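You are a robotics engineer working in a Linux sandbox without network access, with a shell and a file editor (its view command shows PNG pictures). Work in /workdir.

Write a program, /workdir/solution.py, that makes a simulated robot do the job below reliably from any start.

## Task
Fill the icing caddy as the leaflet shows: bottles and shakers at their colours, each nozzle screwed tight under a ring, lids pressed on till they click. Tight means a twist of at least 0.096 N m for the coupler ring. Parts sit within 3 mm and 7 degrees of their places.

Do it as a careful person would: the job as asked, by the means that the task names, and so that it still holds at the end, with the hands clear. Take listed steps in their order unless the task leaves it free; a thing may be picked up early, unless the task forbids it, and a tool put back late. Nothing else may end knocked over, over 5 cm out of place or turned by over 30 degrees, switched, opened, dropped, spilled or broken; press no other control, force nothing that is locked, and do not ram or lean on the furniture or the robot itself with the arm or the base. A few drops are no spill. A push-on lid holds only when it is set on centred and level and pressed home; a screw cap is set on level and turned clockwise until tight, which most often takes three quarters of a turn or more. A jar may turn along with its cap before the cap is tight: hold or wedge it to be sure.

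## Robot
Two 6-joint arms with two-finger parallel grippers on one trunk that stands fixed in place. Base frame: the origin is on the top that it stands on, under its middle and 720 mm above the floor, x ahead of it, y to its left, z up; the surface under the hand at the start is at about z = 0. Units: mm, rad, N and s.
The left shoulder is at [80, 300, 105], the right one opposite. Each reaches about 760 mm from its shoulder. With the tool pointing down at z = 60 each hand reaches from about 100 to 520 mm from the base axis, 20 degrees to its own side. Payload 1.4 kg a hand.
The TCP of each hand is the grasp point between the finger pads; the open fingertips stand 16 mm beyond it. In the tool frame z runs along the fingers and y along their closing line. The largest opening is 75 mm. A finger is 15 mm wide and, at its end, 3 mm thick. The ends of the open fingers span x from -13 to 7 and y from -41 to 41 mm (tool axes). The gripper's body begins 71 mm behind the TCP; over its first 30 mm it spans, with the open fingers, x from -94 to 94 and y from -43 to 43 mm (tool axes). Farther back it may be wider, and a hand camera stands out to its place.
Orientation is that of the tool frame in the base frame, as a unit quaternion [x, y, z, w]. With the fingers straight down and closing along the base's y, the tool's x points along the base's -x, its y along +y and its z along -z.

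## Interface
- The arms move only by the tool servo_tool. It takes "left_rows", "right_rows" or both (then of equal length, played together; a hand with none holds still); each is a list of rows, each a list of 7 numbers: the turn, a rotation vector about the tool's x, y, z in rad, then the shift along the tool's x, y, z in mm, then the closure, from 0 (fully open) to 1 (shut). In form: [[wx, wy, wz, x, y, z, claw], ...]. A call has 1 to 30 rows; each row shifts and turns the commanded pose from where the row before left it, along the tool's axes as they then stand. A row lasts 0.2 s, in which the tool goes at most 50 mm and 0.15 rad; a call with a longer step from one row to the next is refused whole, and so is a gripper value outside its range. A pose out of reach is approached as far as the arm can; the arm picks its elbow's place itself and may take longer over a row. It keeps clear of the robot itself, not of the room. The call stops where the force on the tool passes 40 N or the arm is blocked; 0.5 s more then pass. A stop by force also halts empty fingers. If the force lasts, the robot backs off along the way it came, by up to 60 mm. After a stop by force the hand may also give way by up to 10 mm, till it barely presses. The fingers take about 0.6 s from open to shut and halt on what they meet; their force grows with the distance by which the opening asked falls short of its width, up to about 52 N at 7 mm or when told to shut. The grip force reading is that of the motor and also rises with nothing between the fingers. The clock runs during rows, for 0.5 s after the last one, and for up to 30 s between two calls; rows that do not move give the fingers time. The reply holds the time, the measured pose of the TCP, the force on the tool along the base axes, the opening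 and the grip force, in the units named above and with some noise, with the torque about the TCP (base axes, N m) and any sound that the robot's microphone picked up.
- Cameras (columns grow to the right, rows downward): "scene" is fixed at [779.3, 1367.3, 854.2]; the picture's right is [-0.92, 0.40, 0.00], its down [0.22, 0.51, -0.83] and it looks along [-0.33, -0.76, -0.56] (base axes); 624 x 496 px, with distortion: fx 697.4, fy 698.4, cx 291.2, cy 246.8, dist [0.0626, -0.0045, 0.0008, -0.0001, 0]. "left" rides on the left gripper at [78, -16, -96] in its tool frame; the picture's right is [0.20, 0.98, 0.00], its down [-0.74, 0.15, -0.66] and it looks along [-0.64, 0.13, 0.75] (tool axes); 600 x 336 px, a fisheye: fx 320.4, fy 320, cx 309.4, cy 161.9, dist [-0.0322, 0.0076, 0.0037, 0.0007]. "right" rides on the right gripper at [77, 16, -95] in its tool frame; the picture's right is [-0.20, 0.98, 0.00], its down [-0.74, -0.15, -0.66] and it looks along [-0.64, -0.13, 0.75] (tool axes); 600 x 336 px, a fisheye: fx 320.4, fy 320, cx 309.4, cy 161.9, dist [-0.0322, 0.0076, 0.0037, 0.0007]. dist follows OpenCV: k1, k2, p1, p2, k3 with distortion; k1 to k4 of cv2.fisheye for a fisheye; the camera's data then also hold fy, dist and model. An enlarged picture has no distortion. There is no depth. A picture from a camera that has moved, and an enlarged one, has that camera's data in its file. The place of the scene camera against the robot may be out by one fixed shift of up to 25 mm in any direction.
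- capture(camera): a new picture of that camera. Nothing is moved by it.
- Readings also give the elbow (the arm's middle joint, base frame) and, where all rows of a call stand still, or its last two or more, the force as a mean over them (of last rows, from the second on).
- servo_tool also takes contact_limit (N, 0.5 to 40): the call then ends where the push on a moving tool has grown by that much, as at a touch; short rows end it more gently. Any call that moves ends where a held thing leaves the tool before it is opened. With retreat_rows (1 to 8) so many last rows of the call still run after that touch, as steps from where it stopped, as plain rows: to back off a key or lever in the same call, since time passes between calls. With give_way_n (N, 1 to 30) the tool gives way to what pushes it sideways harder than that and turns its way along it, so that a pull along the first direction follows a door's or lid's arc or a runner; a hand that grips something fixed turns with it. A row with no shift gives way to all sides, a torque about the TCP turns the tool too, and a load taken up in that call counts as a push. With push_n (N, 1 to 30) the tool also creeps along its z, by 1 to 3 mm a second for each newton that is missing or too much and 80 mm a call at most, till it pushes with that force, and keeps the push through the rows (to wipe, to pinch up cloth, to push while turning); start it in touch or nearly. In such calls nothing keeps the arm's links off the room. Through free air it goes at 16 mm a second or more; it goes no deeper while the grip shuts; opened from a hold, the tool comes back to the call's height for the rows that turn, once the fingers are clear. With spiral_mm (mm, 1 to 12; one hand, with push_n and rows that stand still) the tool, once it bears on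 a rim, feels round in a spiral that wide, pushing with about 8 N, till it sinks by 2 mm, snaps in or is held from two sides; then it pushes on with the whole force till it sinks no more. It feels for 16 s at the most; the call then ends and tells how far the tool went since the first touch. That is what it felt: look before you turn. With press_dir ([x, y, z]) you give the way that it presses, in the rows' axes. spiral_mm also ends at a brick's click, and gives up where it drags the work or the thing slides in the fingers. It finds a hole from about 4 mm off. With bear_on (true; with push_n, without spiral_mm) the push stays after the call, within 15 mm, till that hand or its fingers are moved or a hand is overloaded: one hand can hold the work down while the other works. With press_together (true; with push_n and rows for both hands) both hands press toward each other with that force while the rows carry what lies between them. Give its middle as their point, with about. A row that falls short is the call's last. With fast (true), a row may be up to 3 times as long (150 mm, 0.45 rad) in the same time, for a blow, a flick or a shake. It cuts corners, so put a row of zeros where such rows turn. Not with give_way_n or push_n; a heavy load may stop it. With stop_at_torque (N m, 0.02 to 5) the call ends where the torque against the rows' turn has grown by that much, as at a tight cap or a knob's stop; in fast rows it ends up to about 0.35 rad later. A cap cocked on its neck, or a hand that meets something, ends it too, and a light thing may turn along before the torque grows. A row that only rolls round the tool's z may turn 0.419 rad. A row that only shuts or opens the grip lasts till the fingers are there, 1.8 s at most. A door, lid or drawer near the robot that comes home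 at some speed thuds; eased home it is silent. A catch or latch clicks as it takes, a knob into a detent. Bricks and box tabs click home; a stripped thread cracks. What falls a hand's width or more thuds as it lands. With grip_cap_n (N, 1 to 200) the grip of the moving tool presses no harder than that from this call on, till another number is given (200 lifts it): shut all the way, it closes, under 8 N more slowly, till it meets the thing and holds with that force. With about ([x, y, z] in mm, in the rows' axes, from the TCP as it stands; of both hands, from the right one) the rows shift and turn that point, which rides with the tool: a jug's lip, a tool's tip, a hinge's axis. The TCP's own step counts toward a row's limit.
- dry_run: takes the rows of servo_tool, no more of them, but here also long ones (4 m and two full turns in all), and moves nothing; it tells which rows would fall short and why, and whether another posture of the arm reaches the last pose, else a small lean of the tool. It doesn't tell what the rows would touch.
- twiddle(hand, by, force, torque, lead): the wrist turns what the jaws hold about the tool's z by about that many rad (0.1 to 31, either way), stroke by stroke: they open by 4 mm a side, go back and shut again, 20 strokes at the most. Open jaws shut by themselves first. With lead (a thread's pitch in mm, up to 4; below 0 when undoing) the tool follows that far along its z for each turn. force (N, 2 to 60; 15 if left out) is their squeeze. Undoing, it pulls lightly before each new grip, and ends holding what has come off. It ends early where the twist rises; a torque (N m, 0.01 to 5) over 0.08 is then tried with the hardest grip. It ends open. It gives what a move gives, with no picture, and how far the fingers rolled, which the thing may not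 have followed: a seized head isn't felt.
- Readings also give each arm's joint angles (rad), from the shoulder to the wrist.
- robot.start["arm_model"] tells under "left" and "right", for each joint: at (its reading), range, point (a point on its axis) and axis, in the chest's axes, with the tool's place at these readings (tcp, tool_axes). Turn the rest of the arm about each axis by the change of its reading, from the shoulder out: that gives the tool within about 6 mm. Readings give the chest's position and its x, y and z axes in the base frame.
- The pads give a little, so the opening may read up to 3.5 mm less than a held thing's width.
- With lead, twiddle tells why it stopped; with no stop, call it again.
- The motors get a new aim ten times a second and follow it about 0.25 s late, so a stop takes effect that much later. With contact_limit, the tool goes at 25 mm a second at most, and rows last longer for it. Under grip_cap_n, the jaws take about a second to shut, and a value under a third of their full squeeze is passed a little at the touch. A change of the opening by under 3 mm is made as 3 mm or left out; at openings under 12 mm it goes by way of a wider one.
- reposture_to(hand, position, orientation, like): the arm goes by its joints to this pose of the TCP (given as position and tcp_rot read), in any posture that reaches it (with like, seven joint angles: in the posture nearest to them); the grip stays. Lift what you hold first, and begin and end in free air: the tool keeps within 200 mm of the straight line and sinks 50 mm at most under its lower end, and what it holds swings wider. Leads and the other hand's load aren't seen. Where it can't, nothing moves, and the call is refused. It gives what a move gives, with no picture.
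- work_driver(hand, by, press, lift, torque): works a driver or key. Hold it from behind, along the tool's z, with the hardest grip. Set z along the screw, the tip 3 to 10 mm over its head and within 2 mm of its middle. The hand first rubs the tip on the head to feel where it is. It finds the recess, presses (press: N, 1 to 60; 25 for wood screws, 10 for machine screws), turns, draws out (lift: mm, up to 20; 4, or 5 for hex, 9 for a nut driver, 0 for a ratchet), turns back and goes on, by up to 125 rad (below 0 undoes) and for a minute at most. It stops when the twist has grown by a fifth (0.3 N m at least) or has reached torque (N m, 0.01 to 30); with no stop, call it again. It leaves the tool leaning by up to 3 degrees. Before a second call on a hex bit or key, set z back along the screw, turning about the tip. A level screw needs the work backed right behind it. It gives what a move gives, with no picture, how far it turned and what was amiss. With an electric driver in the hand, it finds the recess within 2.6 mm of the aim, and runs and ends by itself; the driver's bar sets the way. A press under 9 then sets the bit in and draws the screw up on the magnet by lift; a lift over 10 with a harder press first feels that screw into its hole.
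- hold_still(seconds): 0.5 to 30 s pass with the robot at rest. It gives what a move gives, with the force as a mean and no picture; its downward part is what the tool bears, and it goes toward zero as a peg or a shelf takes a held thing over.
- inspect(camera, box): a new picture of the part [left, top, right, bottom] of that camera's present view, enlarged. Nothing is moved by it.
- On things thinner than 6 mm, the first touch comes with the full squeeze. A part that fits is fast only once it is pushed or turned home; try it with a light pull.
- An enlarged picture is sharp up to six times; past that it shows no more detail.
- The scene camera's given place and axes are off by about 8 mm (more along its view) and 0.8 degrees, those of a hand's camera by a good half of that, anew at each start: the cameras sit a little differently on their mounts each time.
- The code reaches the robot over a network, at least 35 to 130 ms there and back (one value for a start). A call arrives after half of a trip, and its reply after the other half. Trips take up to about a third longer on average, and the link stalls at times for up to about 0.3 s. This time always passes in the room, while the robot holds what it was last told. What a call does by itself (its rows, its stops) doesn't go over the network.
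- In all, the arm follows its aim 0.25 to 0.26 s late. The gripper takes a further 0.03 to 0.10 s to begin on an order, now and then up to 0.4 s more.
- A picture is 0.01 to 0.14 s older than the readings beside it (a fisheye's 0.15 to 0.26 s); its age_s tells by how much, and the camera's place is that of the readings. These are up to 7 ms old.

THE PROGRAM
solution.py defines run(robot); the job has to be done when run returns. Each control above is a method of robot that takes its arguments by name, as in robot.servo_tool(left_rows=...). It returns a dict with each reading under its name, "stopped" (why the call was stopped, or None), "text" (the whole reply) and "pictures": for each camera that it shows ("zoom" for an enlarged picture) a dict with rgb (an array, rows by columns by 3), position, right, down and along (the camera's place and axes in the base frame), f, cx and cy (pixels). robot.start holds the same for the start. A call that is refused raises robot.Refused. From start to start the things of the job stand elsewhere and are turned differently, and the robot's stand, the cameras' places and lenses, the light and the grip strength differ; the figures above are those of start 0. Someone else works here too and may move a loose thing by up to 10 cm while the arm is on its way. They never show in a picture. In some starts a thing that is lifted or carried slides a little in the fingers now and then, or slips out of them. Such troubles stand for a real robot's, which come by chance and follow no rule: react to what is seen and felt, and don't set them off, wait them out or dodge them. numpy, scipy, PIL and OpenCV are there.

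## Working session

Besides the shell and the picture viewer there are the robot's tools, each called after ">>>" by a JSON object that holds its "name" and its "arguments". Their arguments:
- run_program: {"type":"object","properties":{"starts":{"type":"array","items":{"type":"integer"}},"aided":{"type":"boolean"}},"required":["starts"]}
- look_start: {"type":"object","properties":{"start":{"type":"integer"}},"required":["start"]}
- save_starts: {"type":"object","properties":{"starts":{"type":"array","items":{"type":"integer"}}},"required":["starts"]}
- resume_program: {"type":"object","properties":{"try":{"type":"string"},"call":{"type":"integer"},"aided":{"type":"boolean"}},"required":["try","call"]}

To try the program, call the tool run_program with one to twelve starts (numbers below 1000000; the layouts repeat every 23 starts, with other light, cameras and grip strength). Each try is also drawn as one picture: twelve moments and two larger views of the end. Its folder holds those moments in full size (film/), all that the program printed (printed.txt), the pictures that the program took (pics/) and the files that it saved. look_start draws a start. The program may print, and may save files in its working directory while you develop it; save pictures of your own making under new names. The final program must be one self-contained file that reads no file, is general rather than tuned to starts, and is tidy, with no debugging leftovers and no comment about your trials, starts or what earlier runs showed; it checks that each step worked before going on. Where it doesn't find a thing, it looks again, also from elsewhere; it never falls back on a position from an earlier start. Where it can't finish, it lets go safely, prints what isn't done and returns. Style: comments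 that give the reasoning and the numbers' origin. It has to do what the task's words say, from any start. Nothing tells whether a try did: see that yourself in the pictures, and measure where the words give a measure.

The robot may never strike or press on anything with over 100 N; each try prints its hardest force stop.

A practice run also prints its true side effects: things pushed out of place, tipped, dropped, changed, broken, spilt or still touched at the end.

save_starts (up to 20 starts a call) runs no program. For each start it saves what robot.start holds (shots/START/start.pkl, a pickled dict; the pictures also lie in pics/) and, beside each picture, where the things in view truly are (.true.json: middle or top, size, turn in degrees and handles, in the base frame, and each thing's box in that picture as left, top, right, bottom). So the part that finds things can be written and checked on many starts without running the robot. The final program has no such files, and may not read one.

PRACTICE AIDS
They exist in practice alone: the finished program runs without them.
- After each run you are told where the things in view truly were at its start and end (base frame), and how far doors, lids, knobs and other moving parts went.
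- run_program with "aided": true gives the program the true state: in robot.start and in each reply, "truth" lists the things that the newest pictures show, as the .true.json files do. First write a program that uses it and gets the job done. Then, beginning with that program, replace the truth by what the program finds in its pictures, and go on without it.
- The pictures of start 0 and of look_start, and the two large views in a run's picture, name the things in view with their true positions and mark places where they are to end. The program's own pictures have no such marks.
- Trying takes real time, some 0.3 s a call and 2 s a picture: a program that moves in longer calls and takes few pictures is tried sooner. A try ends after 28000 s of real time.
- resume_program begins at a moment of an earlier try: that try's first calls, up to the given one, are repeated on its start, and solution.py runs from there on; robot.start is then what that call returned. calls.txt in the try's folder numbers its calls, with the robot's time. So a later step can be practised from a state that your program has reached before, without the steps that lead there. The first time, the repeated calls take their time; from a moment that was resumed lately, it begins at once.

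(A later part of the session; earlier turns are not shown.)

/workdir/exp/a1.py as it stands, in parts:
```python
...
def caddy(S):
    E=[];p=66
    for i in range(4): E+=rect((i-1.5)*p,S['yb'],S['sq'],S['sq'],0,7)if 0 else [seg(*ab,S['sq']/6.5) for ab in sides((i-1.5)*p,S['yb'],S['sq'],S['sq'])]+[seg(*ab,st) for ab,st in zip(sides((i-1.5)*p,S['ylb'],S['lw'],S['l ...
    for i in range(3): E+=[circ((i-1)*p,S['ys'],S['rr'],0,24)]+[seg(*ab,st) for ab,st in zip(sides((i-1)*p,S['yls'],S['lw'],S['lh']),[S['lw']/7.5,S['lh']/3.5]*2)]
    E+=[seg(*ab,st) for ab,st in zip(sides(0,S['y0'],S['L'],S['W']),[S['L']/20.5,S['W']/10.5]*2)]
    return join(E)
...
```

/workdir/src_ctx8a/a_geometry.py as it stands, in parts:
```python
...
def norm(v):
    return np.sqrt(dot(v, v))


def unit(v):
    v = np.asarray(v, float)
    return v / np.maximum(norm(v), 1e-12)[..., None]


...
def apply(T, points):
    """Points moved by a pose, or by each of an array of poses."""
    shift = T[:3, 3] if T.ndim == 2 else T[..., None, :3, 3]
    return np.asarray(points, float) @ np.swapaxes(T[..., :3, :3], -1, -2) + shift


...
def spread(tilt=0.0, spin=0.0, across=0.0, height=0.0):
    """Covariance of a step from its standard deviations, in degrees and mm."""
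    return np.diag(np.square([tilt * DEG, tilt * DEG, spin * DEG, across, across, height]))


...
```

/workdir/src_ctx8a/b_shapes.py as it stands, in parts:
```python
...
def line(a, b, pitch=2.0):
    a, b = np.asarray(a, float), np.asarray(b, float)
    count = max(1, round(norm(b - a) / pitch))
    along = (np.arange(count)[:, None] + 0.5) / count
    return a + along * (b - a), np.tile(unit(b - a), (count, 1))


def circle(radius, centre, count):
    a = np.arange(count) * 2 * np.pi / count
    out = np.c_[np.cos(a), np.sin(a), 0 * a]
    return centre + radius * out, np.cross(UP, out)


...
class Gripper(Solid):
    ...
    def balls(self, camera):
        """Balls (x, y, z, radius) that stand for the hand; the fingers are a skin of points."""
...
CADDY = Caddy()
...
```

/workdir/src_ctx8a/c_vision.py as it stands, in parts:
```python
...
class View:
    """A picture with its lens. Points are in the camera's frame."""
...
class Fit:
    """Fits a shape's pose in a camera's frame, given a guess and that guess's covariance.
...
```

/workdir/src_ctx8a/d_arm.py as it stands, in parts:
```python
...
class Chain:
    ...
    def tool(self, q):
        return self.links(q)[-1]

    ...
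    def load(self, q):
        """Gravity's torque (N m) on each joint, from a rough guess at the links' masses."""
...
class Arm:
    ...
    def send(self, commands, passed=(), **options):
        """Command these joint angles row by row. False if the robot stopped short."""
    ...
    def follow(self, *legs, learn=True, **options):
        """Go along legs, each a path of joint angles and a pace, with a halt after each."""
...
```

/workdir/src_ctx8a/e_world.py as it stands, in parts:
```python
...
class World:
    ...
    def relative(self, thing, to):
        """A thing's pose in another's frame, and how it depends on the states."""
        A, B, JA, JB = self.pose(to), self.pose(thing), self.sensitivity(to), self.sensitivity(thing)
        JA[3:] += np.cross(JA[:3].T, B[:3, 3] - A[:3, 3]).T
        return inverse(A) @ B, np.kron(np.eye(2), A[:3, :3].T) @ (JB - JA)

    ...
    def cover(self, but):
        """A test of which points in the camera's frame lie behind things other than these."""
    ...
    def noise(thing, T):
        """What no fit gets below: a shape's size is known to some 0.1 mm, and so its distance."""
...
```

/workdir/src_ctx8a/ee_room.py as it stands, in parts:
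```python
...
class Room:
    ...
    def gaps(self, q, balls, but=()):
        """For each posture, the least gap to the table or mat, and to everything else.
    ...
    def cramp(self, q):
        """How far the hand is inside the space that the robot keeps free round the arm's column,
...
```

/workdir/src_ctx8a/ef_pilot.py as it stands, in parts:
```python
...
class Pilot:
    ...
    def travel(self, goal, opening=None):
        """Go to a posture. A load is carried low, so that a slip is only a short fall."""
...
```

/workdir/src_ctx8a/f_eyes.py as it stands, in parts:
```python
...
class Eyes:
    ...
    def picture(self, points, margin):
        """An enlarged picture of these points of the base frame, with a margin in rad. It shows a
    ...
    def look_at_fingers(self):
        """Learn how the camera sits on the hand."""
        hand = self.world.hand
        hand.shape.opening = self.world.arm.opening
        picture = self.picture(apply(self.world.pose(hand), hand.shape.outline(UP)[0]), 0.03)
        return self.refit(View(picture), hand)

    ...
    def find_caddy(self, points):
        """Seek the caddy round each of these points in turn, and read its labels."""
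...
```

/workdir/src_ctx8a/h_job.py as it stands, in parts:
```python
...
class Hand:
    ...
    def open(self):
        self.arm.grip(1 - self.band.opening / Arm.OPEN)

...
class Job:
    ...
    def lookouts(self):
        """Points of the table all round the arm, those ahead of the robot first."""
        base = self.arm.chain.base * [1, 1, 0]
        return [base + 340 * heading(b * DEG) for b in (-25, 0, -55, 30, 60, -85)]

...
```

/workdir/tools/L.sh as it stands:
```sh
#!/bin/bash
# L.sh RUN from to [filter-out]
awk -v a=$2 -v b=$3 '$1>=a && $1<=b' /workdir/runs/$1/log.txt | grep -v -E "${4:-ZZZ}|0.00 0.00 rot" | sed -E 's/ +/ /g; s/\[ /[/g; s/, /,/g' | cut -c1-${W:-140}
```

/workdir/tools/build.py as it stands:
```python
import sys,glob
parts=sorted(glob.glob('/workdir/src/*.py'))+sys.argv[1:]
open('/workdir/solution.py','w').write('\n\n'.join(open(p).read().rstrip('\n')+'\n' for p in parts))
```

```bash
cd /workdir; W=150 tools/L.sh 033_start60 85 111 "guess|colours|route"; echo; W=150 tools/L.sh 033_start60 149 166 "guess|colours|route"; echo;  W=150 tools/L.sh 033_start59 45 75 "guess|colours|route"
```

```text
85 move [-1. -10. -12. -7. 1. 1.] t 109.8 F [0.2,0.4,0.3] M [0.01,-0.02,0.05] open 0.0 gf 41.7 
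86 fit Board 0.84 0.07 rot [-0.1 0. -0.1] xyz [0.5 -2.2 -1.3]
86 fit ring 0.73 1.00 rot [-0.3 0.2 -0.3] xyz [1.2 1. 0.1]
88 move [-1. -2. 3. -7. -3. -2.] t 116.7 F [-0.4,-0.6,-0.8] M [-0.02,0.05,-0.02] open 0.0 gf 42.9 
89 fit Board 0.72 0.28 rot [0.1 0.2 -0. ] xyz [0.8 -1.2 -0.5]
89 fit bottle 0.65 0.77 rot [-0.4 0.2 -0.1] xyz [1.7 0.7 2. ]
89 fit bottle 0.72 1.00 rot [0.1 0. 0.1] xyz [0. -0.4 0.3]
89 fit bottle 0.83 1.00 rot [0.1 0.1 -0.2] xyz [0.3 -0.5 0.1]
89 fit shaker 0.68 0.45 rot [3.3 -0.5 4. ] xyz [-0. 0.3 0.9]
89 fit shaker 0.78 1.00 rot [0.2 -0.1 -0.1] xyz [0.4 0.1 0.1]
90 found bottle [682.1 312.1 47.2] 0 0.71 [55. 60. 58.]
91 cpu 27.972216246 {'bottle': 4,'nozzle': 4,'ring': 4,'shaker': 3,'lid': 3}
91 caddy [359.9 148.7 6.3] -134.0935990692008
91 CHECKPOINT 91
91 PLAN pink bottle 8.8 at [579.8 410.9 6. ] lean 0 w 24.6 q [0.2,0.78,0.95,0.94,-0.04,-0.06] tilt 29 halt (array([538.6,290. ,6. ]),0)
92 move [-0. -8. 13. -14. -2. -5.] t 124.5 F [0.8,0.0,1.4] M [-0.03,0.01,-0.03] open 37.0 gf 0.1 
93 fit bottle 0.80 0.81 rot [0.1 -0. 0. ] xyz [-0.7 0.4 0.5]
94 move [-3. 12. -4. 11. 0. -5.] t 127.5 F [3.3,0.7,1.1] M [-0.01,-0.01,0.01] open 37.0 gf 0.0 
95 move [2. -1. 2. 4. 10. 5.] t 129.5 F [2.2,-0.6,2.3] M [0.01,0.05,0.03] open 37.0 gf 0.4 
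96 fit bottle 0.65 0.95 rot [0.1 -0.1 -0. ] xyz [-0.9 1.8 1.1]
96 pickmiss rot [-0.3 0.4 -0.5] xyz [-3.3 -2.3 -1.8]
97 move [-1. -1. -19. 15. -1. -4.] t 132.2 F [1.1,-0.2,0.2] M [0.02,-0.03,0.0] open 37.0 gf 0.1 
98 fit bottle 0.74 0.91 rot [-0.3 -0.1 0.1] xyz [-0.1 0.6 2.2]
98 pickmiss rot [0. -0.4 0.2] xyz [-0.7 -0.6 6.2]
99 move [-1. 4. -5. 2. -1. 1.] t 134.9 F [3.3,-0.1,3.0] M [0.01,0.03,0.0] open 37.0 gf 0.2 
100 fit bottle 0.66 0.91 rot [0.1 0.1 0.6] xyz [-0.2 1.3 0.2]
100 pickmiss rot [-0.1 0.1 0. ] xyz [-0.8 0. -1.7]
101 grip t 136.6 F [2.4,0.4,0.7] M [0.04,-0.03,0.07] open 23.5 gf 20.3 
102 move [-1. -6. 25. -7. -1. 0.] t 139.6 F [-3.8,-1.3,-2.1] M [-0.02,0.01,0.0] open 23.4 gf 26.7 
103 fit bottle 0.67 0.81 rot [-0. 0.3 0. ] xyz [0.2 0.2 0.7]
104 move [2. 30. -5. 12. 2. 2.] t 142.6 F [4.1,0.5,-0.2] M [-0.02,0.01,0.06] open 23.4 gf 27.0 
105 fit bottle 0.74 0.81 rot [-0.2 -0.3 0.1] xyz [0. 0.1 0.3]
106 move [2. 3. 9. -5. -5. 1.] t 144.7 F [2.1,0.9,0.2] M [-0.01,0.0,-0.03] open 23.4 gf 27.0 
107 move [2. -0. -11. 10. 2. 2.] t 146.7 F [1.2,0.8,4.2] M [-0.04,0.15,-0.04] open 23.4 gf 26.8 
107 down [539.7 290.2 6.5] 0
110 move [1. -5. 6. -7. 1. 1.] t 151.0 F [-3.1,-0.7,-2.4] M [-0.02,0.02,-0.01] open 36.5 gf 0.1 
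111 fit bottle 0.81 0.79 rot [0.4 -0.1 -0.1] xyz [0.2 -0.5 -0.4]
111 CHECKPOINT 111
111 PLAN pink bottle 1.6 at [539.8 290.3 6. ] lean 0 w 40 q [-0.02,0.85,0.89,1.21,-0.12,-0.5] tilt 14 halt None

149 fit Caddy 0.60 0.19 rot [0.2 0.5 0.2] xyz [2.3 -0.1 -2.3]
149 fit bottle 0.84 0.88 rot [-0.2 -0.6 -0.2] xyz [-0.3 -0.5 1.3]
149 placed [True,True] rot [-0.2 -0.7 -90.1] xyz [0.1 -0.2 -1. ]
149 CHECKPOINT 149
149 PLAN orange bottle 9.7 at [667.3 418.5 5.9] lean 0 w 24.6 q [0.21,0.98,0.69,0.76,0.1,0.11] tilt 42 halt (array([483.2,448.2,6. ]),0)
151 move [2. -6. 53. -15. -1. -1.] t 237.3 F [-2.4,-1.1,0.2] M [0.0,0.08,-0.02] open 36.5 gf 0.0 
152 fit bottle 0.67 0.81 rot [-0.3 -0.8 -0. ] xyz [-1. 4.5 5.9]
153 move [-3. -24. 19. -17. -2. -2.] t 240.2 F [-4.2,-2.6,-1.1] M [0.01,-0.01,0.03] open 36.5 gf 0.0 
154 move [-0. 7. -16. 12. 3. 4.] t 243.6 F [-1.2,-0.7,0.5] M [-0.04,-0.02,-0.02] open 36.5 gf 0.1 
155 fit bottle 0.65 0.84 rot [-0.3 -0.5 0. ] xyz [-0.1 -0.5 0.5]
155 pickmiss rot [0. 0. 0.2] xyz [-0.4 -0.2 0.8]
156 grip t 245.1 F [-4.3,-1.9,0.3] M [0.03,-0.01,0.02] open 23.5 gf 21.2 
157 move [3. -5. -2. 11. -0. -0.] t 248.1 F [-1.3,-0.2,-2.5] M [-0.01,-0.03,-0.04] open 23.5 gf 21.6 
158 fit bottle 0.69 0.77 rot [-0.1 -0.1 -0.1] xyz [-0.2 -0.2 0.5]
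159 move [3. 16. -14. 22. -3. 3.] t 251.5 F [1.9,0.8,-0.7] M [-0.03,0.03,-0.05] open 23.5 gf 21.3 
160 fit bottle 0.66 0.76 rot [0.3 0.1 -0. ] xyz [-0. -0.1 -0.3]
161 move [-2. 0. 7. 5. 2. -2.] t 253.6 F [1.5,0.7,-1.2] M [-0.01,0.01,-0.04] open 23.5 gf 20.9 
162 move [0. 1. -7. -2. -5. 0.] t 255.6 F [0.1,-0.3,2.2] M [-0.04,0.13,0.0] open 23.5 gf 21.1 
162 down [485. 450. 5.4] 0
165 move [-3. -4. -4. -19. -2. 0.] t 259.9 F [0.0,0.7,-2.0] M [0.01,-0.03,0.0] open 36.5 gf 0.0 
166 fit bottle 0.73 0.69 rot [-0.1 1.5 -0. ] xyz [0.7 1.2 -0.5]
166 CHECKPOINT 166
166 PLAN orange bottle 1.2 at [484.1 450.1 6. ] lean 0 w 40 q [0.3,0.81,0.95,1.3,0.08,0.72] tilt 7 halt None

46 found shaker [631.1 622.7 28.4] 0 0.80 [66. 48. 58.]
47 move [-2. 17. 7. -4. 10. -3.] t 61.0 F [3.4,0.3,0.1] M [-0.01,0.06,-0.06] open 0.0 gf 38.8 
48 fit Board 0.89 0.13 rot [-0.1 0. -0. ] xyz [-0.5 -0.2 0.1]
48 fit bottle 0.74 0.19 rot [-0.4 -0. -0.4] xyz [1. 2. 0.6]
48 fit bottle 0.77 1.00 rot [-0.2 0.1 -0.1] xyz [1.2 1.9 1.2]
49 found bottle [707.6 313.4 49. ] 0 0.84 [44. 60. 67.]
49 cpu 15.860390421 {'bottle': 4,'nozzle': 4,'ring': 4,'shaker': 3,'lid': 3}
49 caddy [391. 141.2 6.1] -135.22523184097008
49 CHECKPOINT 49
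49 PLAN pink bottle 9.0 at [583.3 415.2 6. ] lean 0 w 40 q [0.23,0.81,0.98,0.88,0.11,0.21] tilt 29 halt (array([487.8,321.3,6. ]),0)
50 move [-0. -12. -0. 10. 3. -1.] t 68.8 F [-0.6,0.2,-0.3] M [-0.04,-0.05,0.02] open 52.4 gf 0.1 
51 fit bottle 0.81 0.81 rot [-0. 0.5 -0.3] xyz [-1.1 3.2 2.7]
52 move [-1. -1. -16. 2. 10. -1.] t 72.0 F [-0.9,-0.4,0.1] M [-0.02,0.02,-0.06] open 52.4 gf 0.1 
53 move [-1. 4. 6. -5. -4. 2.] t 74.8 F [3.1,0.0,0.9] M [-0.02,0.05,-0.02] open 52.4 gf 0.1 
54 fit bottle 0.62 0.93 rot [0.1 -0.3 -0.2] xyz [-0.2 -1.8 -2.4]
54 pickmiss rot [0.2 -0.1 0.2] xyz [2.1 0.9 -2. ]
55 move [-0. 11. -4. 0. 13. 3.] t 77.7 F [2.8,1.3,1.1] M [0.03,0.03,0.01] open 52.4 gf 0.0 
56 fit bottle 0.62 0.94 rot [-0.1 -0.2 0. ] xyz [-0.1 0.4 -0.6]
56 pickmiss rot [-0.6 0.3 -0.4] xyz [0.6 -1.7 -3.8]
57 move [-1. 10. 9. -7. 0. -1.] t 80.5 F [4.2,1.0,-0.1] M [-0.01,0.04,0.03] open 52.4 gf 0.0 
58 fit bottle 0.54 0.92 rot [-0.1 -0.2 -0.1] xyz [-0.3 0.3 -0.4]
58 pickmiss rot [-0.1 0.7 0. ] xyz [-1.1 -0.3 -6.7]
59 move [-0. 9. -0. 5. 4. 3.] t 83.4 F [1.5,-0.1,0.6] M [0.03,0.0,0.05] open 52.4 gf 0.0 
60 fit bottle 0.60 0.94 rot [-0.1 -0.1 0.1] xyz [0.2 0.4 0.3]
60 pickmiss rot [-0.3 0.7 -0.2] xyz [-1.7 -1. -4. ]
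61 move [-0. 3. 1. -5. 0. -1.] t 86.2 F [3.5,1.4,-0.3] M [0.02,0.03,0.03] open 52.4 gf 0.0 
61 TROUBLE the fingers cannot be brought to a bottle
62 move [-1. 4. -7. 6. -3. -2.] t 89.6 F [-2.6,-0.6,-1.4] M [0.01,0.02,-0.03] open 52.4 gf 0.1 
63 move [5. -2. 5. -10. -33. 8.] t 93.7 F [3.0,0.8,0.8] M [0.13,-0.06,-0.03] open 14.4 gf 52.1 
64 fit Caddy 0.87 0.91 rot [0.2 0.1 0.1] xyz [0.1 -2.3 -0.3]
64 CHECKPOINT 64
64 PLAN pink bottle 9.2 at [584.3 415. 6.3] lean 0 w 24.6 q [0.17,0.89,0.72,1.13,-0.27,-0.56] tilt 28 halt (array([488.1,321.3,6. ]),0)
65 move [-3. 47. -69. 57. 3. -2.] t 99.7 F [1.8,0.8,-0.2] M [-0.03,0.01,-0.01] open 36.4 gf 0.0 heard: thud
66 fit bottle 0.06 0.89 rot [-0.3 -0. -0.2] xyz [3.4 4.8 2.8]
66 fit bottle 0.06 0.91 rot [-0.4 0.2 -0.2] xyz [3.2 4.2 7.7]
67 fit bottle 0.07 0.89 rot [-0.3 -0.1 -0.1] xyz [3.2 4.5 3. ]
67 fit bottle 0.06 0.89 rot [-0.4 0.3 -0.4] xyz [-1.5 4. 4.7]
67 TROUBLE a bottle is no longer where it was
68 move [-2. -20. 36. -21. 5. -0.] t 103.6 F [-1.1,-0.2,-0.6] M [-0.02,0.03,-0.05] open 36.4 gf 0.1 
69 move [2. -4. 11. 2. -0. 1.] t 107.3 F [0.0,-0.1,-1.9] M [0.05,-0.07,-0.03] open 0.0 gf 36.5 
70 fit Caddy 0.85 0.98 rot [-0. -0. -0.1] xyz [-0.6 2.1 1.3]
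70 CHECKPOINT 70
71 move [-1. -12. -1. 11. -2. -5.] t 112.5 F [-2.0,-1.7,-1.6] M [-0.02,-0.02,-0.01] open 0.0 gf 36.1 
72 fit Board 0.89 0.21 rot [-0.1 -0.2 0. ] xyz [-0.5 -0.6 0.1]
72 fit bottle 0.67 1.00 rot [-0. 0.1 0.1] xyz [0.7 -0.1 0.8]
72 fit bottle 0.71 1.00 rot [-0.1 -0.2 0.2] xyz [0.2 -0.4 1. ]
72 fit shaker 0.78 0.84 rot [0.2 0.1 0.3] xyz [0.2 0. 0.8]
72 fit shaker 0.76 1.00 rot [0.6 -0.2 0.9] xyz [0.5 0.2 0.4]
75 move [-1. -14. -11. 1. 2. -6.] t 117.7 F [0.4,-0.5,0.2] M [0.04,-0.02,0.01] open 0.0 gf 36.2 
```

```bash
cd /workdir; ls -t exp | head -70 | tr '\n' ' '; cat src/a_geometry.py | sed -n 1,139p
```

```text
x_limit.py shifts.pkl t62.py t61.py t60.py s5.py resume.txt main.py s4.py caddy_scene.pkl s3.py s2.py s1.py r9.py q8.py r8.py r7.py r6.py r5.py q7.py q6.py dr2.py r4.py r3.py r2.py r1.py e1.py devlog.py q5.py q4.py q3.py dr.py q2.py q1.py p1.py n3.py n2.py n1.py e8.py e9.py e6.py k3.py k2.py k1.py e7.py t4.py h6.py h5_0.pkl h5_7.pkl h5.py h7.py t3.py t2.py e5.py t1.py h4.py h3.py h2.pkl h2.py h1.py e4.py e3.py m1.py g1.py g2.py f1.py shapes0.py e2.py a4.py a3.pkl import contextlib
import itertools

import cv2
import numpy as np
from scipy.ndimage import gaussian_filter1d, minimum_filter
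from scipy.optimize import linear_sum_assignment
from scipy.spatial.transform import Rotation

cv2.setNumThreads(1)  # the pictures are small, and the room's clock runs on processor time

# ---------------------------------------------------------------------------------------------
# Geometry. A pose is a 4 x 4 matrix; lengths are in mm and angles in rad. A "step" is a small
# change of a pose: a rotation vector about the pose's own origin, then a shift (parent's axes).
# ---------------------------------------------------------------------------------------------
DEG = np.pi / 180
UP = np.array([0.0, 0.0, 1.0])


def dot(a, b):
    return np.einsum("...i,...i->...", a, b)


def norm(v):
    return np.sqrt(dot(v, v))


def unit(v):
    v = np.asarray(v, float)
    return v / np.maximum(norm(v), 1e-12)[..., None]


def wrap(angle, period=2 * np.pi):
    return (angle + period / 2) % period - period / 2


def bearing(v):
    return np.arctan2(v[1], v[0])


def heading(angle):
    return np.array([np.cos(angle), np.sin(angle), 0.0])


def rotation(vector):
    return cv2.Rodrigues(np.asarray(vector, float))[0]


def about(axis, angle):
    """Rotation about coordinate axis 0, 1 or 2; the angle may be an array."""
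    c, s = np.cos(angle), np.sin(angle)
    i, j = (axis + 1) % 3, (axis + 2) % 3
    R = np.zeros(np.shape(angle) + (3, 3))
    R[..., axis, axis] = 1
    R[..., i, i], R[..., i, j], R[..., j, i], R[..., j, j] = c, -s, s, c
    return R


def turn_onto(a, b):
    """The least rotation that takes the unit vector a onto b."""
    axis = np.cross(a, b)
    if norm(axis) < 1e-9:
        axis = np.cross(a, [0.6, 0.8, 0.0] if abs(a[2]) > 0.5 else UP)
    return rotation(unit(axis) * np.arctan2(norm(np.cross(a, b)), a @ b))


def pose(R=np.eye(3), p=(0.0, 0.0, 0.0)):
    R, p = np.asarray(R), np.asarray(p)
    T = np.zeros(np.broadcast_shapes(R.shape[:-2], p.shape[:-1]) + (4, 4))
    T[..., :3, :3], T[..., :3, 3], T[..., 3, 3] = R, p, 1
    return T


def inverse(T):
    return pose(T[:3, :3].T, -T[:3, :3].T @ T[:3, 3])


def apply(T, points):
    """Points moved by a pose, or by each of an array of poses."""
    shift = T[:3, 3] if T.ndim == 2 else T[..., None, :3, 3]
    return np.asarray(points, float) @ np.swapaxes(T[..., :3, :3], -1, -2) + shift


def shifted(T, shift):
    T = T.copy()
    T[..., :3, 3] += shift
    return T


def stepped(T, step):
    return pose(rotation(step[:3]) @ T[:3, :3], T[:3, 3] + step[3:])


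def step_between(A, B):
    turn = Rotation.from_matrix(B[:3, :3] @ A[:3, :3].T).as_rotvec()
    return np.r_[turn, B[:3, 3] - A[:3, 3]]


def lean(T):
    """Angle between a pose's z axis and the vertical."""
    return np.arccos(np.clip(T[2, 2], -1, 1))


def righted(T):
    return pose(turn_onto(T[:3, 2], UP) @ T[:3, :3], T[:3, 3])


def spread(tilt=0.0, spin=0.0, across=0.0, height=0.0):
    """Covariance of a step from its standard deviations, in degrees and mm."""
    return np.diag(np.square([tilt * DEG, tilt * DEG, spin * DEG, across, across, height]))


def in_axes(covariance, R):
    """A step's covariance after its axes have been turned by R."""
    B = np.kron(np.eye(2), R)
    return B @ covariance @ B.T


def box_distance(points, half):
    d = np.abs(points) - half
    return norm(np.maximum(d, 0)) + np.minimum(d.max(-1), 0)


def segment_distance(points, a, b):
    t = np.clip(dot(points - a, b - a) / dot(b - a, b - a), 0, 1)
    return norm(points - a - t[..., None] * (b - a))


def polygon_distance(points, corners):
    """Signed distance of plane points from a polygon, negative inside."""
    distance = np.full(points.shape[:-1], np.inf)
    inside = np.zeros(points.shape[:-1], bool)
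    x, y = points[..., 0], points[..., 1]
    for a, b in zip(corners, np.roll(corners, -1, 0)):
        distance = np.minimum(distance, segment_distance(points, a, b))
        if a[1] != b[1]:
            crossing = a[0] + (y - a[1]) * (b[0] - a[0]) / (b[1] - a[1])
            inside ^= ((a[1] > y) != (b[1] > y)) & (x < crossing)
    return np.where(inside, -distance, distance)
```

```bash
cd /workdir; cat src/c_vision.py
```

```text
# ---------------------------------------------------------------------------------------------
# Pictures, and the fit of a shape's edges to a picture
# ---------------------------------------------------------------------------------------------
def camera_pose(picture):
    """The pose that a picture's data give; the axes are rounded there, so they are squared up."""
    U, _, Vt = np.linalg.svd(np.c_[picture["right"], picture["down"], picture["along"]])
    return pose(U @ Vt, picture["position"])


def disc(radius):
    return cv2.getStructuringElement(cv2.MORPH_ELLIPSE, (2 * radius + 1,) * 2)


def all_round(support, ways):
    """The mean of an outline's support, which is low unless its edges show in every direction.
    So a long straight edge, which suits one side of any shape, earns little."""
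    groups = np.equal.outer(ways // 2, range(4)).astype(np.float32)
    counts = groups.sum(0)
    means = support @ groups / np.maximum(counts, 1)
    return np.exp(np.log(means + 0.05) @ np.sqrt(counts) / np.sqrt(counts).sum()) - 0.05


class View:
    """A picture with its lens. Points are in the camera's frame."""

    def __init__(self, picture, scale=1.0):
        self.model, self.dist = picture.get("model"), picture.get("dist")
        self.rgb = picture["rgb"].astype(np.float32)
        self.f = np.array([picture["f"], picture.get("fy", picture["f"])], float)
        self.centre = np.array([picture["cx"], picture["cy"]], float)
        self.size = np.array(self.rgb.shape[1::-1])
        if scale < 0.95:
            size = np.round(self.size * scale).astype(int)
            self.rgb = cv2.resize(self.rgb, tuple(size), interpolation=cv2.INTER_AREA)
            self.f = self.f * size / self.size
            self.centre = (self.centre + 0.5) * size / self.size - 0.5
            self.size = size
        # Logarithmic brightness makes an edge in the shade count like one in the light.
        self.image = cv2.GaussianBlur(100 * np.log(self.rgb + 40), (0, 0), 0.8)
        self.maps = {}

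    def pixel(self, points):
        x, y, z = np.moveaxis(points, -1, 0)
        k = self.dist
        if self.model == "fisheye":
            r = np.maximum(np.hypot(x, y), 1e-9)
            angle = np.arctan2(r, z)
            a = np.minimum(angle, 1.3) ** 2
            gain = angle / r * (1 + a * (k[0] + a * (k[1] + a * (k[2] + a * k[3]))))
        else:
            gain = 1 / np.maximum(z, 1e-3)
            if self.model:  # the tangential terms come to less than half a pixel
                a = np.minimum((x * x + y * y) * gain * gain, 2)
                gain = gain * (1 + a * (k[0] + a * (k[1] + a * k[4])))
        return np.stack([x * gain, y * gain], -1) * self.f + self.centre

    def meets(self, camera, pixel, height):
        """Where the ray through a pixel of an enlarged picture comes down to a height."""
        ray = camera[:3, :3] @ unit(np.r_[(pixel - self.centre) / self.f, 1])
        return camera[:3, 3] + ray * (height - camera[2, 3]) / min(ray[2], -0.1)

    def outline(self, shape, T):
        """A shape's outline at the pose T: points, their pixels, and the normals there."""
        points, tangents = shape.outline(inverse(T)[:3, 3])
        points, tangents = apply(T, points), tangents @ T[:3, :3].T
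        keep = np.abs((tangents * unit(points)).sum(1)) < 0.93  # not where seen end on
        points, tangents = points[keep], tangents[keep]
        pixels = self.pixel(points)
        return points, pixels, unit(self.pixel(points + 0.05 * tangents) - pixels)[:, ::-1] * [-1, 1]

    def holds(self, pixels, border=3):
        return ((pixels > border) & (pixels < self.size - 1 - border)).all(-1)

    def sample(self, layer, pixels):
        grid = pixels.astype(np.float32).reshape(-1, pixels.shape[-2], 2)
        values = cv2.remap(layer, grid, None, cv2.INTER_LINEAR, borderMode=cv2.BORDER_REPLICATE)
        return values.reshape(pixels.shape[:-1] + layer.shape[2:])

    def edge_maps(self, slack):
        """For 8 directions, how surely (0 to 1) such an edge lies within slack pixels."""
        if not self.maps:
            gx, gy = cv2.Sobel(self.image, -1, 1, 0) / 8, cv2.Sobel(self.image, -1, 0, 1) / 8
            xx, xy, yy = (cv2.transform(a, np.ones((1, 3))) for a in (gx * gx, gx * gy, gy * gy))
            power = xx + yy + 1e-6
            # Shadows and highlights have wide slopes; only a narrow crest of slope is an edge.
            crest = cv2.morphologyEx(np.sqrt(power), cv2.MORPH_TOPHAT, disc(2))
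            # Most of a picture is plain, so a low quantile of the slope measures the grain.
            self.faint = max(0.8, 2.2 * np.sqrt(np.quantile(power[::3, ::3], 0.35)))
            self.sure = crest ** 2 / (crest ** 2 + np.float32(self.faint) ** 2)
            twice_cos, twice_sin = (xx - yy) / power, 2 * xy / power
            along = [np.maximum(twice_cos * c + twice_sin * s, 0)
                     for c, s, _ in np.float32([heading(k * np.pi / 4) for k in range(8)])]
            self.maps[0] = np.stack([a * a * a * self.sure for a in along])
        if slack not in self.maps:
            self.maps[slack] = np.stack([
                cv2.blur(cv2.dilate(m, disc(slack - 1)), (2 * slack + 1,) * 2) if slack > 1 else
                cv2.GaussianBlur(m, (3, 3), 0) for m in self.maps[0]])
        return self.maps[slack]

    @staticmethod
    def way(normals):
        return np.round(np.arctan2(normals[:, 1], normals[:, 0]) * 8 / np.pi).astype(int) % 8

    def support(self, pixels, normals, slack):
        """The edge maps' values at pixels, each for the direction of its normal."""
        way = self.way(normals)
        at = np.clip(np.round(pixels).astype(int), 0, self.size - 1)
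        return self.edge_maps(slack).take((way * self.size[1] + at[..., 1]) * self.size[0] + at[..., 0])

    def seek(self, pixels, normals, reach):
        """Offset along each normal of the likeliest edge within reach, and its weight."""
        self.edge_maps(0)
        offsets = np.arange(-reach - 1, reach + 1.01, 0.5)
        line = pixels[:, None] + offsets[:, None] * normals[:, None]
        along = (normals[:, ::-1] * [1, -1])[:, None]
        profile = sum(self.sample(self.image, line + d * along) for d in (-2, 0, 2)) / 3
        slope, offsets = norm(profile[:, 2:] - profile[:, :-2]), offsets[1:-1]
        before, here, after = slope[:, :-2], slope[:, 1:-1], slope[:, 2:]
        sure = self.sample(self.sure, line[:, 2:-2])
        merit = ((here >= before) & (here > after)) * sure * here ** 0.25 \
            * np.exp(-0.5 * (offsets[1:-1] / reach) ** 2)
        best = np.arange(len(pixels)), merit.argmax(1)
        a, b, c = before[best], here[best], after[best]
        offset = offsets[1:-1][best[1]] + 0.25 * (a - c) / np.minimum(a - 2 * b + c, -1e-6)
        found = merit[best] > 0
        return offset * found, found * sure[best]


class Fit:
    """Fits a shape's pose in a camera's frame, given a guess and that guess's covariance.

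    hidden(points) tells which points other things cover. Afterwards: pose, score (0 to 1, the
    share of the outline in view that lies on edges), shown (the share that is in view), and the
    measurement in information form (information, pull) about the guess.
    """

    GRID = 3000  # the most poses that the coarse search tries

    def __init__(self, view, shape, guess, covariance, hidden=None, tries=4):
        self.view, self.shape, self.guess, self.hidden = view, shape, guess, hidden
        values, vectors = np.linalg.eigh(covariance)
        self.root = vectors * np.sqrt(np.maximum(values, 1e-14))
        self.pose, self.score, self.shown, self.merit = guess, 0.0, 0.0, -1.0
        for start in self.search(tries):
            self.refine(start)

    def outline(self, T):
        points, pixels, normals = self.view.outline(self.shape, T)
        keep = self.view.holds(pixels)
        if self.hidden and keep.any():
            keep[keep] = ~self.hidden(points[keep])
        return points[keep], normals[keep], keep.sum() / max(len(keep), 1)

    def flow(self, T, points):
        """The points' pixels, and how these move with a step of the pose."""
        pixels = self.view.pixel(points)
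        shift = np.stack([self.view.pixel(points + 0.01 * e) - pixels for e in np.eye(3)], -1) * 100
        return pixels, np.concatenate([np.cross((points - T[:3, 3])[:, None], shift), shift], -1)

    def search(self, tries):
        """The best distinct poses within three standard deviations, from coarse to fine."""
        points, normals, _ = self.outline(self.guess)
        if len(points) < 12:
            return []
        points, normals = (a[::1 + len(points) // 110] for a in (points, normals))
        pixels, flow = self.flow(self.guess, points)
        across = np.einsum("ni,nij->nj", normals, flow @ self.root) / np.sqrt(len(points))
        _, sigmas, ways = np.linalg.svd(across, full_matrices=False)  # pixels per deviation
        flow = (flow @ self.root @ ways.T).reshape(-1, 6).T
        sigmas = np.maximum(sigmas, 1e-6)
        for slack in (1, 2, 3, 5, 8, 12, 18, 27):
            counts = np.floor(3 * sigmas / (1.3 * slack) + 0.3)
            if np.prod(2 * counts + 1) < 2 * self.GRID:
                break
        z = np.array(list(itertools.product(*(np.arange(-n, n + 1) for n in counts))))
        z = z * 1.3 * slack / sigmas
        z = z[norm(z) < 3.6]
        scatter = np.random.default_rng(0).normal(size=(40, 6)) * np.arange(40).clip(0, 1)[:, None]
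        for slack in [s for s in (27, 18, 12, 8, 5, 3, 2, 1) if s <= slack]:
            moved = pixels + (z @ flow).reshape(len(z), -1, 2)
            merit = self.view.support(moved, normals, slack).mean(1) * (1 - 0.008 * norm(z) ** 2)
            best = []
            while len(best) < (tries if slack == 1 else 30) and merit.max() > 0:
                best.append(z[merit.argmax()])
                merit[norm((z - best[-1]) * sigmas) < max(slack, 2)] = 0
            if not best:
                return []
            z = (np.array(best)[:, None] + scatter * np.minimum(0.4 * slack / sigmas, 0.6))
            z = z.reshape(-1, 6)
        return [b @ ways for b in best]

    def refine(self, z):
        """Pull the outline onto the nearest edges, with a reach that shrinks to two pixels."""
        T = stepped(self.guess, self.root @ z)
        for reach in (5, 3, 2, 2):
            if reach > 2:
                points, normals, shown = self.outline(T)
                if len(points) < 12:
                    return
                on_body = apply(inverse(T), points)
            pixels, flow = self.flow(T, apply(T, on_body))
            offset, sure = self.view.seek(pixels, normals, reach)
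            J = np.einsum("ni,nij->nj", normals, flow)
            change = np.zeros(6)
            for _ in range(3):
                miss = offset - J @ self.root @ change
                # Neighbouring points err alike: all count as at most 60 points good to a pixel.
                weight = sure / (1 + (3 * miss / reach) ** 2) * min(1, 60 / len(points))
                H, g = J.T @ (J * weight[:, None]), J.T @ (weight * offset)
                change = np.linalg.solve(self.root.T @ H @ self.root + np.eye(6),
                                         self.root.T @ g - z)
            before, z = self.root @ z, z + change
            T = stepped(self.guess, self.root @ z)
        on_edge = self.view.support(pixels + offset[:, None] * normals, normals, 0)
        score = all_round(on_edge * np.exp(-0.5 * miss ** 2), self.view.way(normals))
        merit = score * shown ** 0.25 * (1 - 0.006 * z @ z)
        if merit > self.merit:
            self.pose, self.score, self.shown, self.merit = T, score, shown, merit
            self.information, self.pull = H, g + H @ before
```

```bash
cd /workdir; cat > exp/x_cal.py <<'E'
import pickle
def log(*a):pass
def run(robot):
    np.set_printoptions(precision=3,suppress=True,linewidth=200)
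    j=Job(robot);W,arm,P,E,room=j.world,j.arm,j.pilot,j.eyes,j.room
    arm.follow(([[arm.q[0], -0.15, 1.5, 1.4, 0, 0]], 1))
    E.look_at_fingers();E.find_caddy(j.lookouts())
    room.unknown=110
    rng=np.random.default_rng(1)
    q=rng.uniform([-1.3,-0.4,0.4,0.0,-1,-2],[0.7,1.1,2.2,1.35,1,2],(400000,6))
    T=W.chain.tool(q);C=T@W.camera.local
    pts=apply(W.caddy.local,CADDY.border[0][::8])
    ok=(T[:,2,3]>165)&(norm(C[:,:3,3]-pts.mean(0))<500)&(unit(C[:,:3,3]-pts.mean(0))[:,2]>0.55)
    q,C=q[ok],C[ok]
    loc=np.einsum('nji,nkj->nki',C[:,:3,:3],pts-C[:,None,:3,3])
    fl=loc[...,:2]/np.maximum(loc[...,2:],1)
    ok=((np.abs(fl[...,0])<1.1)&(np.abs(fl[...,1])<0.5)).mean(1)>0.85
    q=q[ok]
    ok=(np.minimum(*room.gaps(q,P.balls(0,sparse=3)))>35)&(room.cramp(q)<-15)
    q=q[ok];print(len(q),np.histogram(q[:,2],[.4,.5,.6,.7,.9,1.2,1.6,2.2])[0])
    sel=[]
    for a,b,n in ((.4,.5,12),(.5,.6,12),(.6,.7,12),(.7,.9,12),(.9,1.2,12),(1.2,1.6,12),(1.6,2.2,12)):
        c=q[(q[:,2]>a)&(q[:,2]<b)];c=c[np.argsort(-c[:,1]+rng.normal(size=len(c))*.25)][:max(len(c)//3,n)]
        sel+=list(c[rng.permutation(len(c))[:n]])
    sel.sort(key=lambda q:q[5])
    out=[]
    for g in sel:
        try:P.travel(g,0)
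        except Trouble as t:print(t);continue
        pic=E.picture(apply(W.caddy.local,CADDY.border[0]),0.12);view=View(pic)
        guess,J=W.relative(W.caddy,W.camera)
        cov=J@W.P@J.T+W.noise(W.caddy,guess)+spread(0.7,0.7,7,7)
        f=Fit(view,CADDY,guess,cov,W.cover([W.caddy]),4)
        if f.score>0.3:
            f=Fit(view,CADDY,f.pose,spread(1,1,4,6),W.cover([W.caddy]),2)
            out.append(dict(q=arm.q.copy(),play=arm.play.copy(),rep=arm.reply['left_joint angles'],elbow=arm.reply['left_elbow'],pose=f.pose,H=f.information,score=f.score,shown=f.shown))
    hyst=[]
    for g in ([1.3,0.75,0.9,1.1,0,0],[0.1,0.6,0.9,1.1,0,0],[0.1,0.1,1.7,1.2,0,0]):
        arm.follow(([[arm.q[0], -0.15, 1.5, 1.2, 0, 0]], 1),([[g[0], -0.15, 1.5, 1.2, 0, 0]], 1),([g],0.6),learn=False)
        c=np.array(g,float)
        for d in [3]*18+[-3]*30+[3]*8:
            c=c+d*1e-3*np.array([1,1,-1,1,1,1])
            arm.send([c]*3);hyst.append((c.copy(),arm.q.copy()))
    pickle.dump(dict(out=out,hyst=hyst,errors=W.errors,mount=W.camera.local,given=W.given_mount,caddy=W.caddy.local,Pm=W.P[26:32,26:32]),open('cal.pkl','wb'))
    print(len(out))
E
python3 tools/build.py exp/x_cal.py
```

```text
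(no output)
```

>>> {"name": "run_program", "arguments": {"starts": [58,60]}}

```text
start 58: the program ran to its end; ended at 447 s after 297 calls; force stops 0; side effects: none; picture: runs/035_start58/film.png
truly, at the start (base frame, mm): sprinkle shaker middle [585.0, 567.0, 32.0], turned -39.0 degrees; icing bottle middle [534.0, 368.0, 49.0], turned -161.0 degrees; icing nozzle middle [376.0, 363.0, 22.0], turned -158.0 degrees; icing bottle middle [658.0, 339.0, 49.0], turned -135.0 degrees; icing nozzle middle [255.0, 350.0, 16.0], turned 18.0 degrees; icing bottle middle [660.0, 433.0, 49.0], turned 177.0 degrees; icing nozzle middle [235.0, 220.0, 22.0], turned -97.0 degrees; icing bottle middle [718.0, 400.0, 49.0], turned -135.0 degrees; icing nozzle middle [197.0, 129.0, 22.0], turned -54.0 degrees; sprinkle shaker middle [441.0, 625.0, 26.0], turned -22.0 degrees; sprinkle shaker middle [447.0, 414.0, 32.0], turned 77.0 degrees; coupler ring middle [209.0, 53.0, 14.0], turned -135.0 degrees; coupler ring middle [159.0, 4.0, 14.0], turned -135.0 degrees; coupler ring middle [118.0, 130.0, 11.0], turned -42.0 degrees; coupler ring middle [110.0, 53.0, 14.0], turned -135.0 degrees; shaker lid middle [258.0, 4.0, 13.0], turned -135.0 degrees
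truly, at the end (base frame, mm): sprinkle shaker middle [585.0, 567.0, 32.0], turned -39.0 degrees; icing bottle middle [534.0, 368.0, 49.0], turned -161.0 degrees; icing nozzle middle [376.0, 363.0, 22.0], turned -158.0 degrees; icing bottle middle [658.0, 339.0, 49.0], turned -135.0 degrees; icing nozzle middle [255.0, 350.0, 16.0], turned 18.0 degrees; icing bottle middle [660.0, 433.0, 49.0], turned 177.0 degrees; icing nozzle middle [235.0, 220.0, 22.0], turned -97.0 degrees; icing bottle middle [718.0, 400.0, 49.0], turned -135.0 degrees; icing nozzle middle [197.0, 129.0, 22.0], turned -54.0 degrees; sprinkle shaker middle [441.0, 625.0, 26.0], turned -22.0 degrees; sprinkle shaker middle [447.0, 414.0, 32.0], turned 77.0 degrees; coupler ring middle [209.0, 53.0, 14.0], turned -135.0 degrees; coupler ring middle [159.0, 4.0, 14.0], turned -135.0 degrees; coupler ring middle [118.0, 130.0, 11.0], turned -42.0 degrees; coupler ring middle [110.0, 53.0, 14.0], turned -135.0 degrees; shaker lid middle [258.0, 4.0, 13.0], turned -135.0 degrees
3379 [   0    3    8   48  278 1103 1939]
59

start 60: the program ran to its end; ended at 405 s after 281 calls; force stops 0; side effects: none; picture: runs/035_start60/film.png
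truly, at the start (base frame, mm): sprinkle shaker middle [548.0, 616.0, 16.0], turned -130.0 degrees; icing bottle middle [597.0, 400.0, 49.0], turned -135.0 degrees; icing nozzle middle [392.0, 305.0, 22.0], turned 158.0 degrees; icing bottle middle [697.0, 300.0, 49.0], turned 11.0 degrees; icing nozzle middle [340.0, 286.0, 22.0], turned 54.0 degrees; icing bottle middle [658.0, 460.0, 49.0], turned -135.0 degrees; icing nozzle middle [137.0, 226.0, 16.0], turned 82.0 degrees; icing bottle middle [684.0, 406.0, 49.0], turned 138.0 degrees; icing nozzle middle [145.0, 202.0, 8.0], turned 38.0 degrees; sprinkle shaker middle [533.0, 513.0, 32.0], turned -134.0 degrees; sprinkle shaker middle [475.0, 356.0, 32.0], turned -79.0 degrees; coupler ring middle [209.0, 53.0, 14.0], turned -135.0 degrees; coupler ring middle [133.0, -11.0, 14.0], turned 68.0 degrees; coupler ring middle [182.0, 105.0, 14.0], turned -30.0 degrees; coupler ring middle [60.0, 148.0, 8.0], turned 47.0 degrees; shaker lid middle [258.0, 4.0, 13.0], turned -135.0 degrees
truly, at the end (base frame, mm): sprinkle shaker middle [548.0, 616.0, 16.0], turned -130.0 degrees; icing bottle middle [597.0, 400.0, 49.0], turned -135.0 degrees; icing nozzle middle [392.0, 305.0, 22.0], turned 158.0 degrees; icing bottle middle [697.0, 300.0, 49.0], turned 11.0 degrees; icing nozzle middle [340.0, 286.0, 22.0], turned 54.0 degrees; icing bottle middle [658.0, 460.0, 49.0], turned -135.0 degrees; icing nozzle middle [137.0, 226.0, 16.0], turned 82.0 degrees; icing bottle middle [684.0, 406.0, 49.0], turned 138.0 degrees; icing nozzle middle [145.0, 202.0, 8.0], turned 38.0 degrees; sprinkle shaker middle [533.0, 513.0, 32.0], turned -134.0 degrees; sprinkle shaker middle [475.0, 356.0, 32.0], turned -79.0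 degrees; coupler ring middle [209.0, 53.0, 14.0], turned -135.0 degrees; coupler ring middle [133.0, -11.0, 14.0], turned 68.0 degrees; coupler ring middle [182.0, 105.0, 14.0], turned -30.0 degrees; coupler ring middle [60.0, 148.0, 8.0], turned 47.0 degrees; shaker lid middle [258.0, 4.0, 13.0], turned -135.0 degrees
2738 [   0    0    3   21  192  897 1625]
51
```

```bash
cd /workdir; export OPENBLAS_NUM_THREADS=1; cat > exp/t63.py <<'E'
import pickle,numpy as np,cv2
try:
    import matplotlib;matplotlib.use('Agg');import matplotlib.pyplot as plt
except Exception as e:print(e);plt=None
img=np.full((6*170,6*230,3),255,np.uint8)
for r,s in enumerate((58,60)):
    D=pickle.load(open(f'/workdir/runs/035_start{s}/cal.pkl','rb'))
    H=np.array(D['hyst']).reshape(3,56,2,6)
    for p in range(3):
        for k in range(6):
            c,q=H[p,:,0,k],H[p,:,1,k];m=(c.max()+c.min())/2
            o=np.array([k*230+115,(r*3+p)*170+85])
            P=lambda a,b:tuple((o+[a*2200,-b*2200*.8]).astype(int).tolist())
            cv2.line(img,P(-.045,-.045),P(.045,.045),(200,200,200))
            for i in range(55):cv2.line(img,P(c[i]-m,q[i]-m),P(c[i+1]-m,q[i+1]-m),(0,0,255) if i<18 else (255,0,0) if i<48 else (0,150,0),1,cv2.LINE_AA);cv2.circle(img,P(c[i]-m,q[i]-m),1,(0,0,0))
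cv2.imwrite('/tmp/h.png',img)
E
python3 exp/t63.py
```

```text
No module named 'matplotlib'
```

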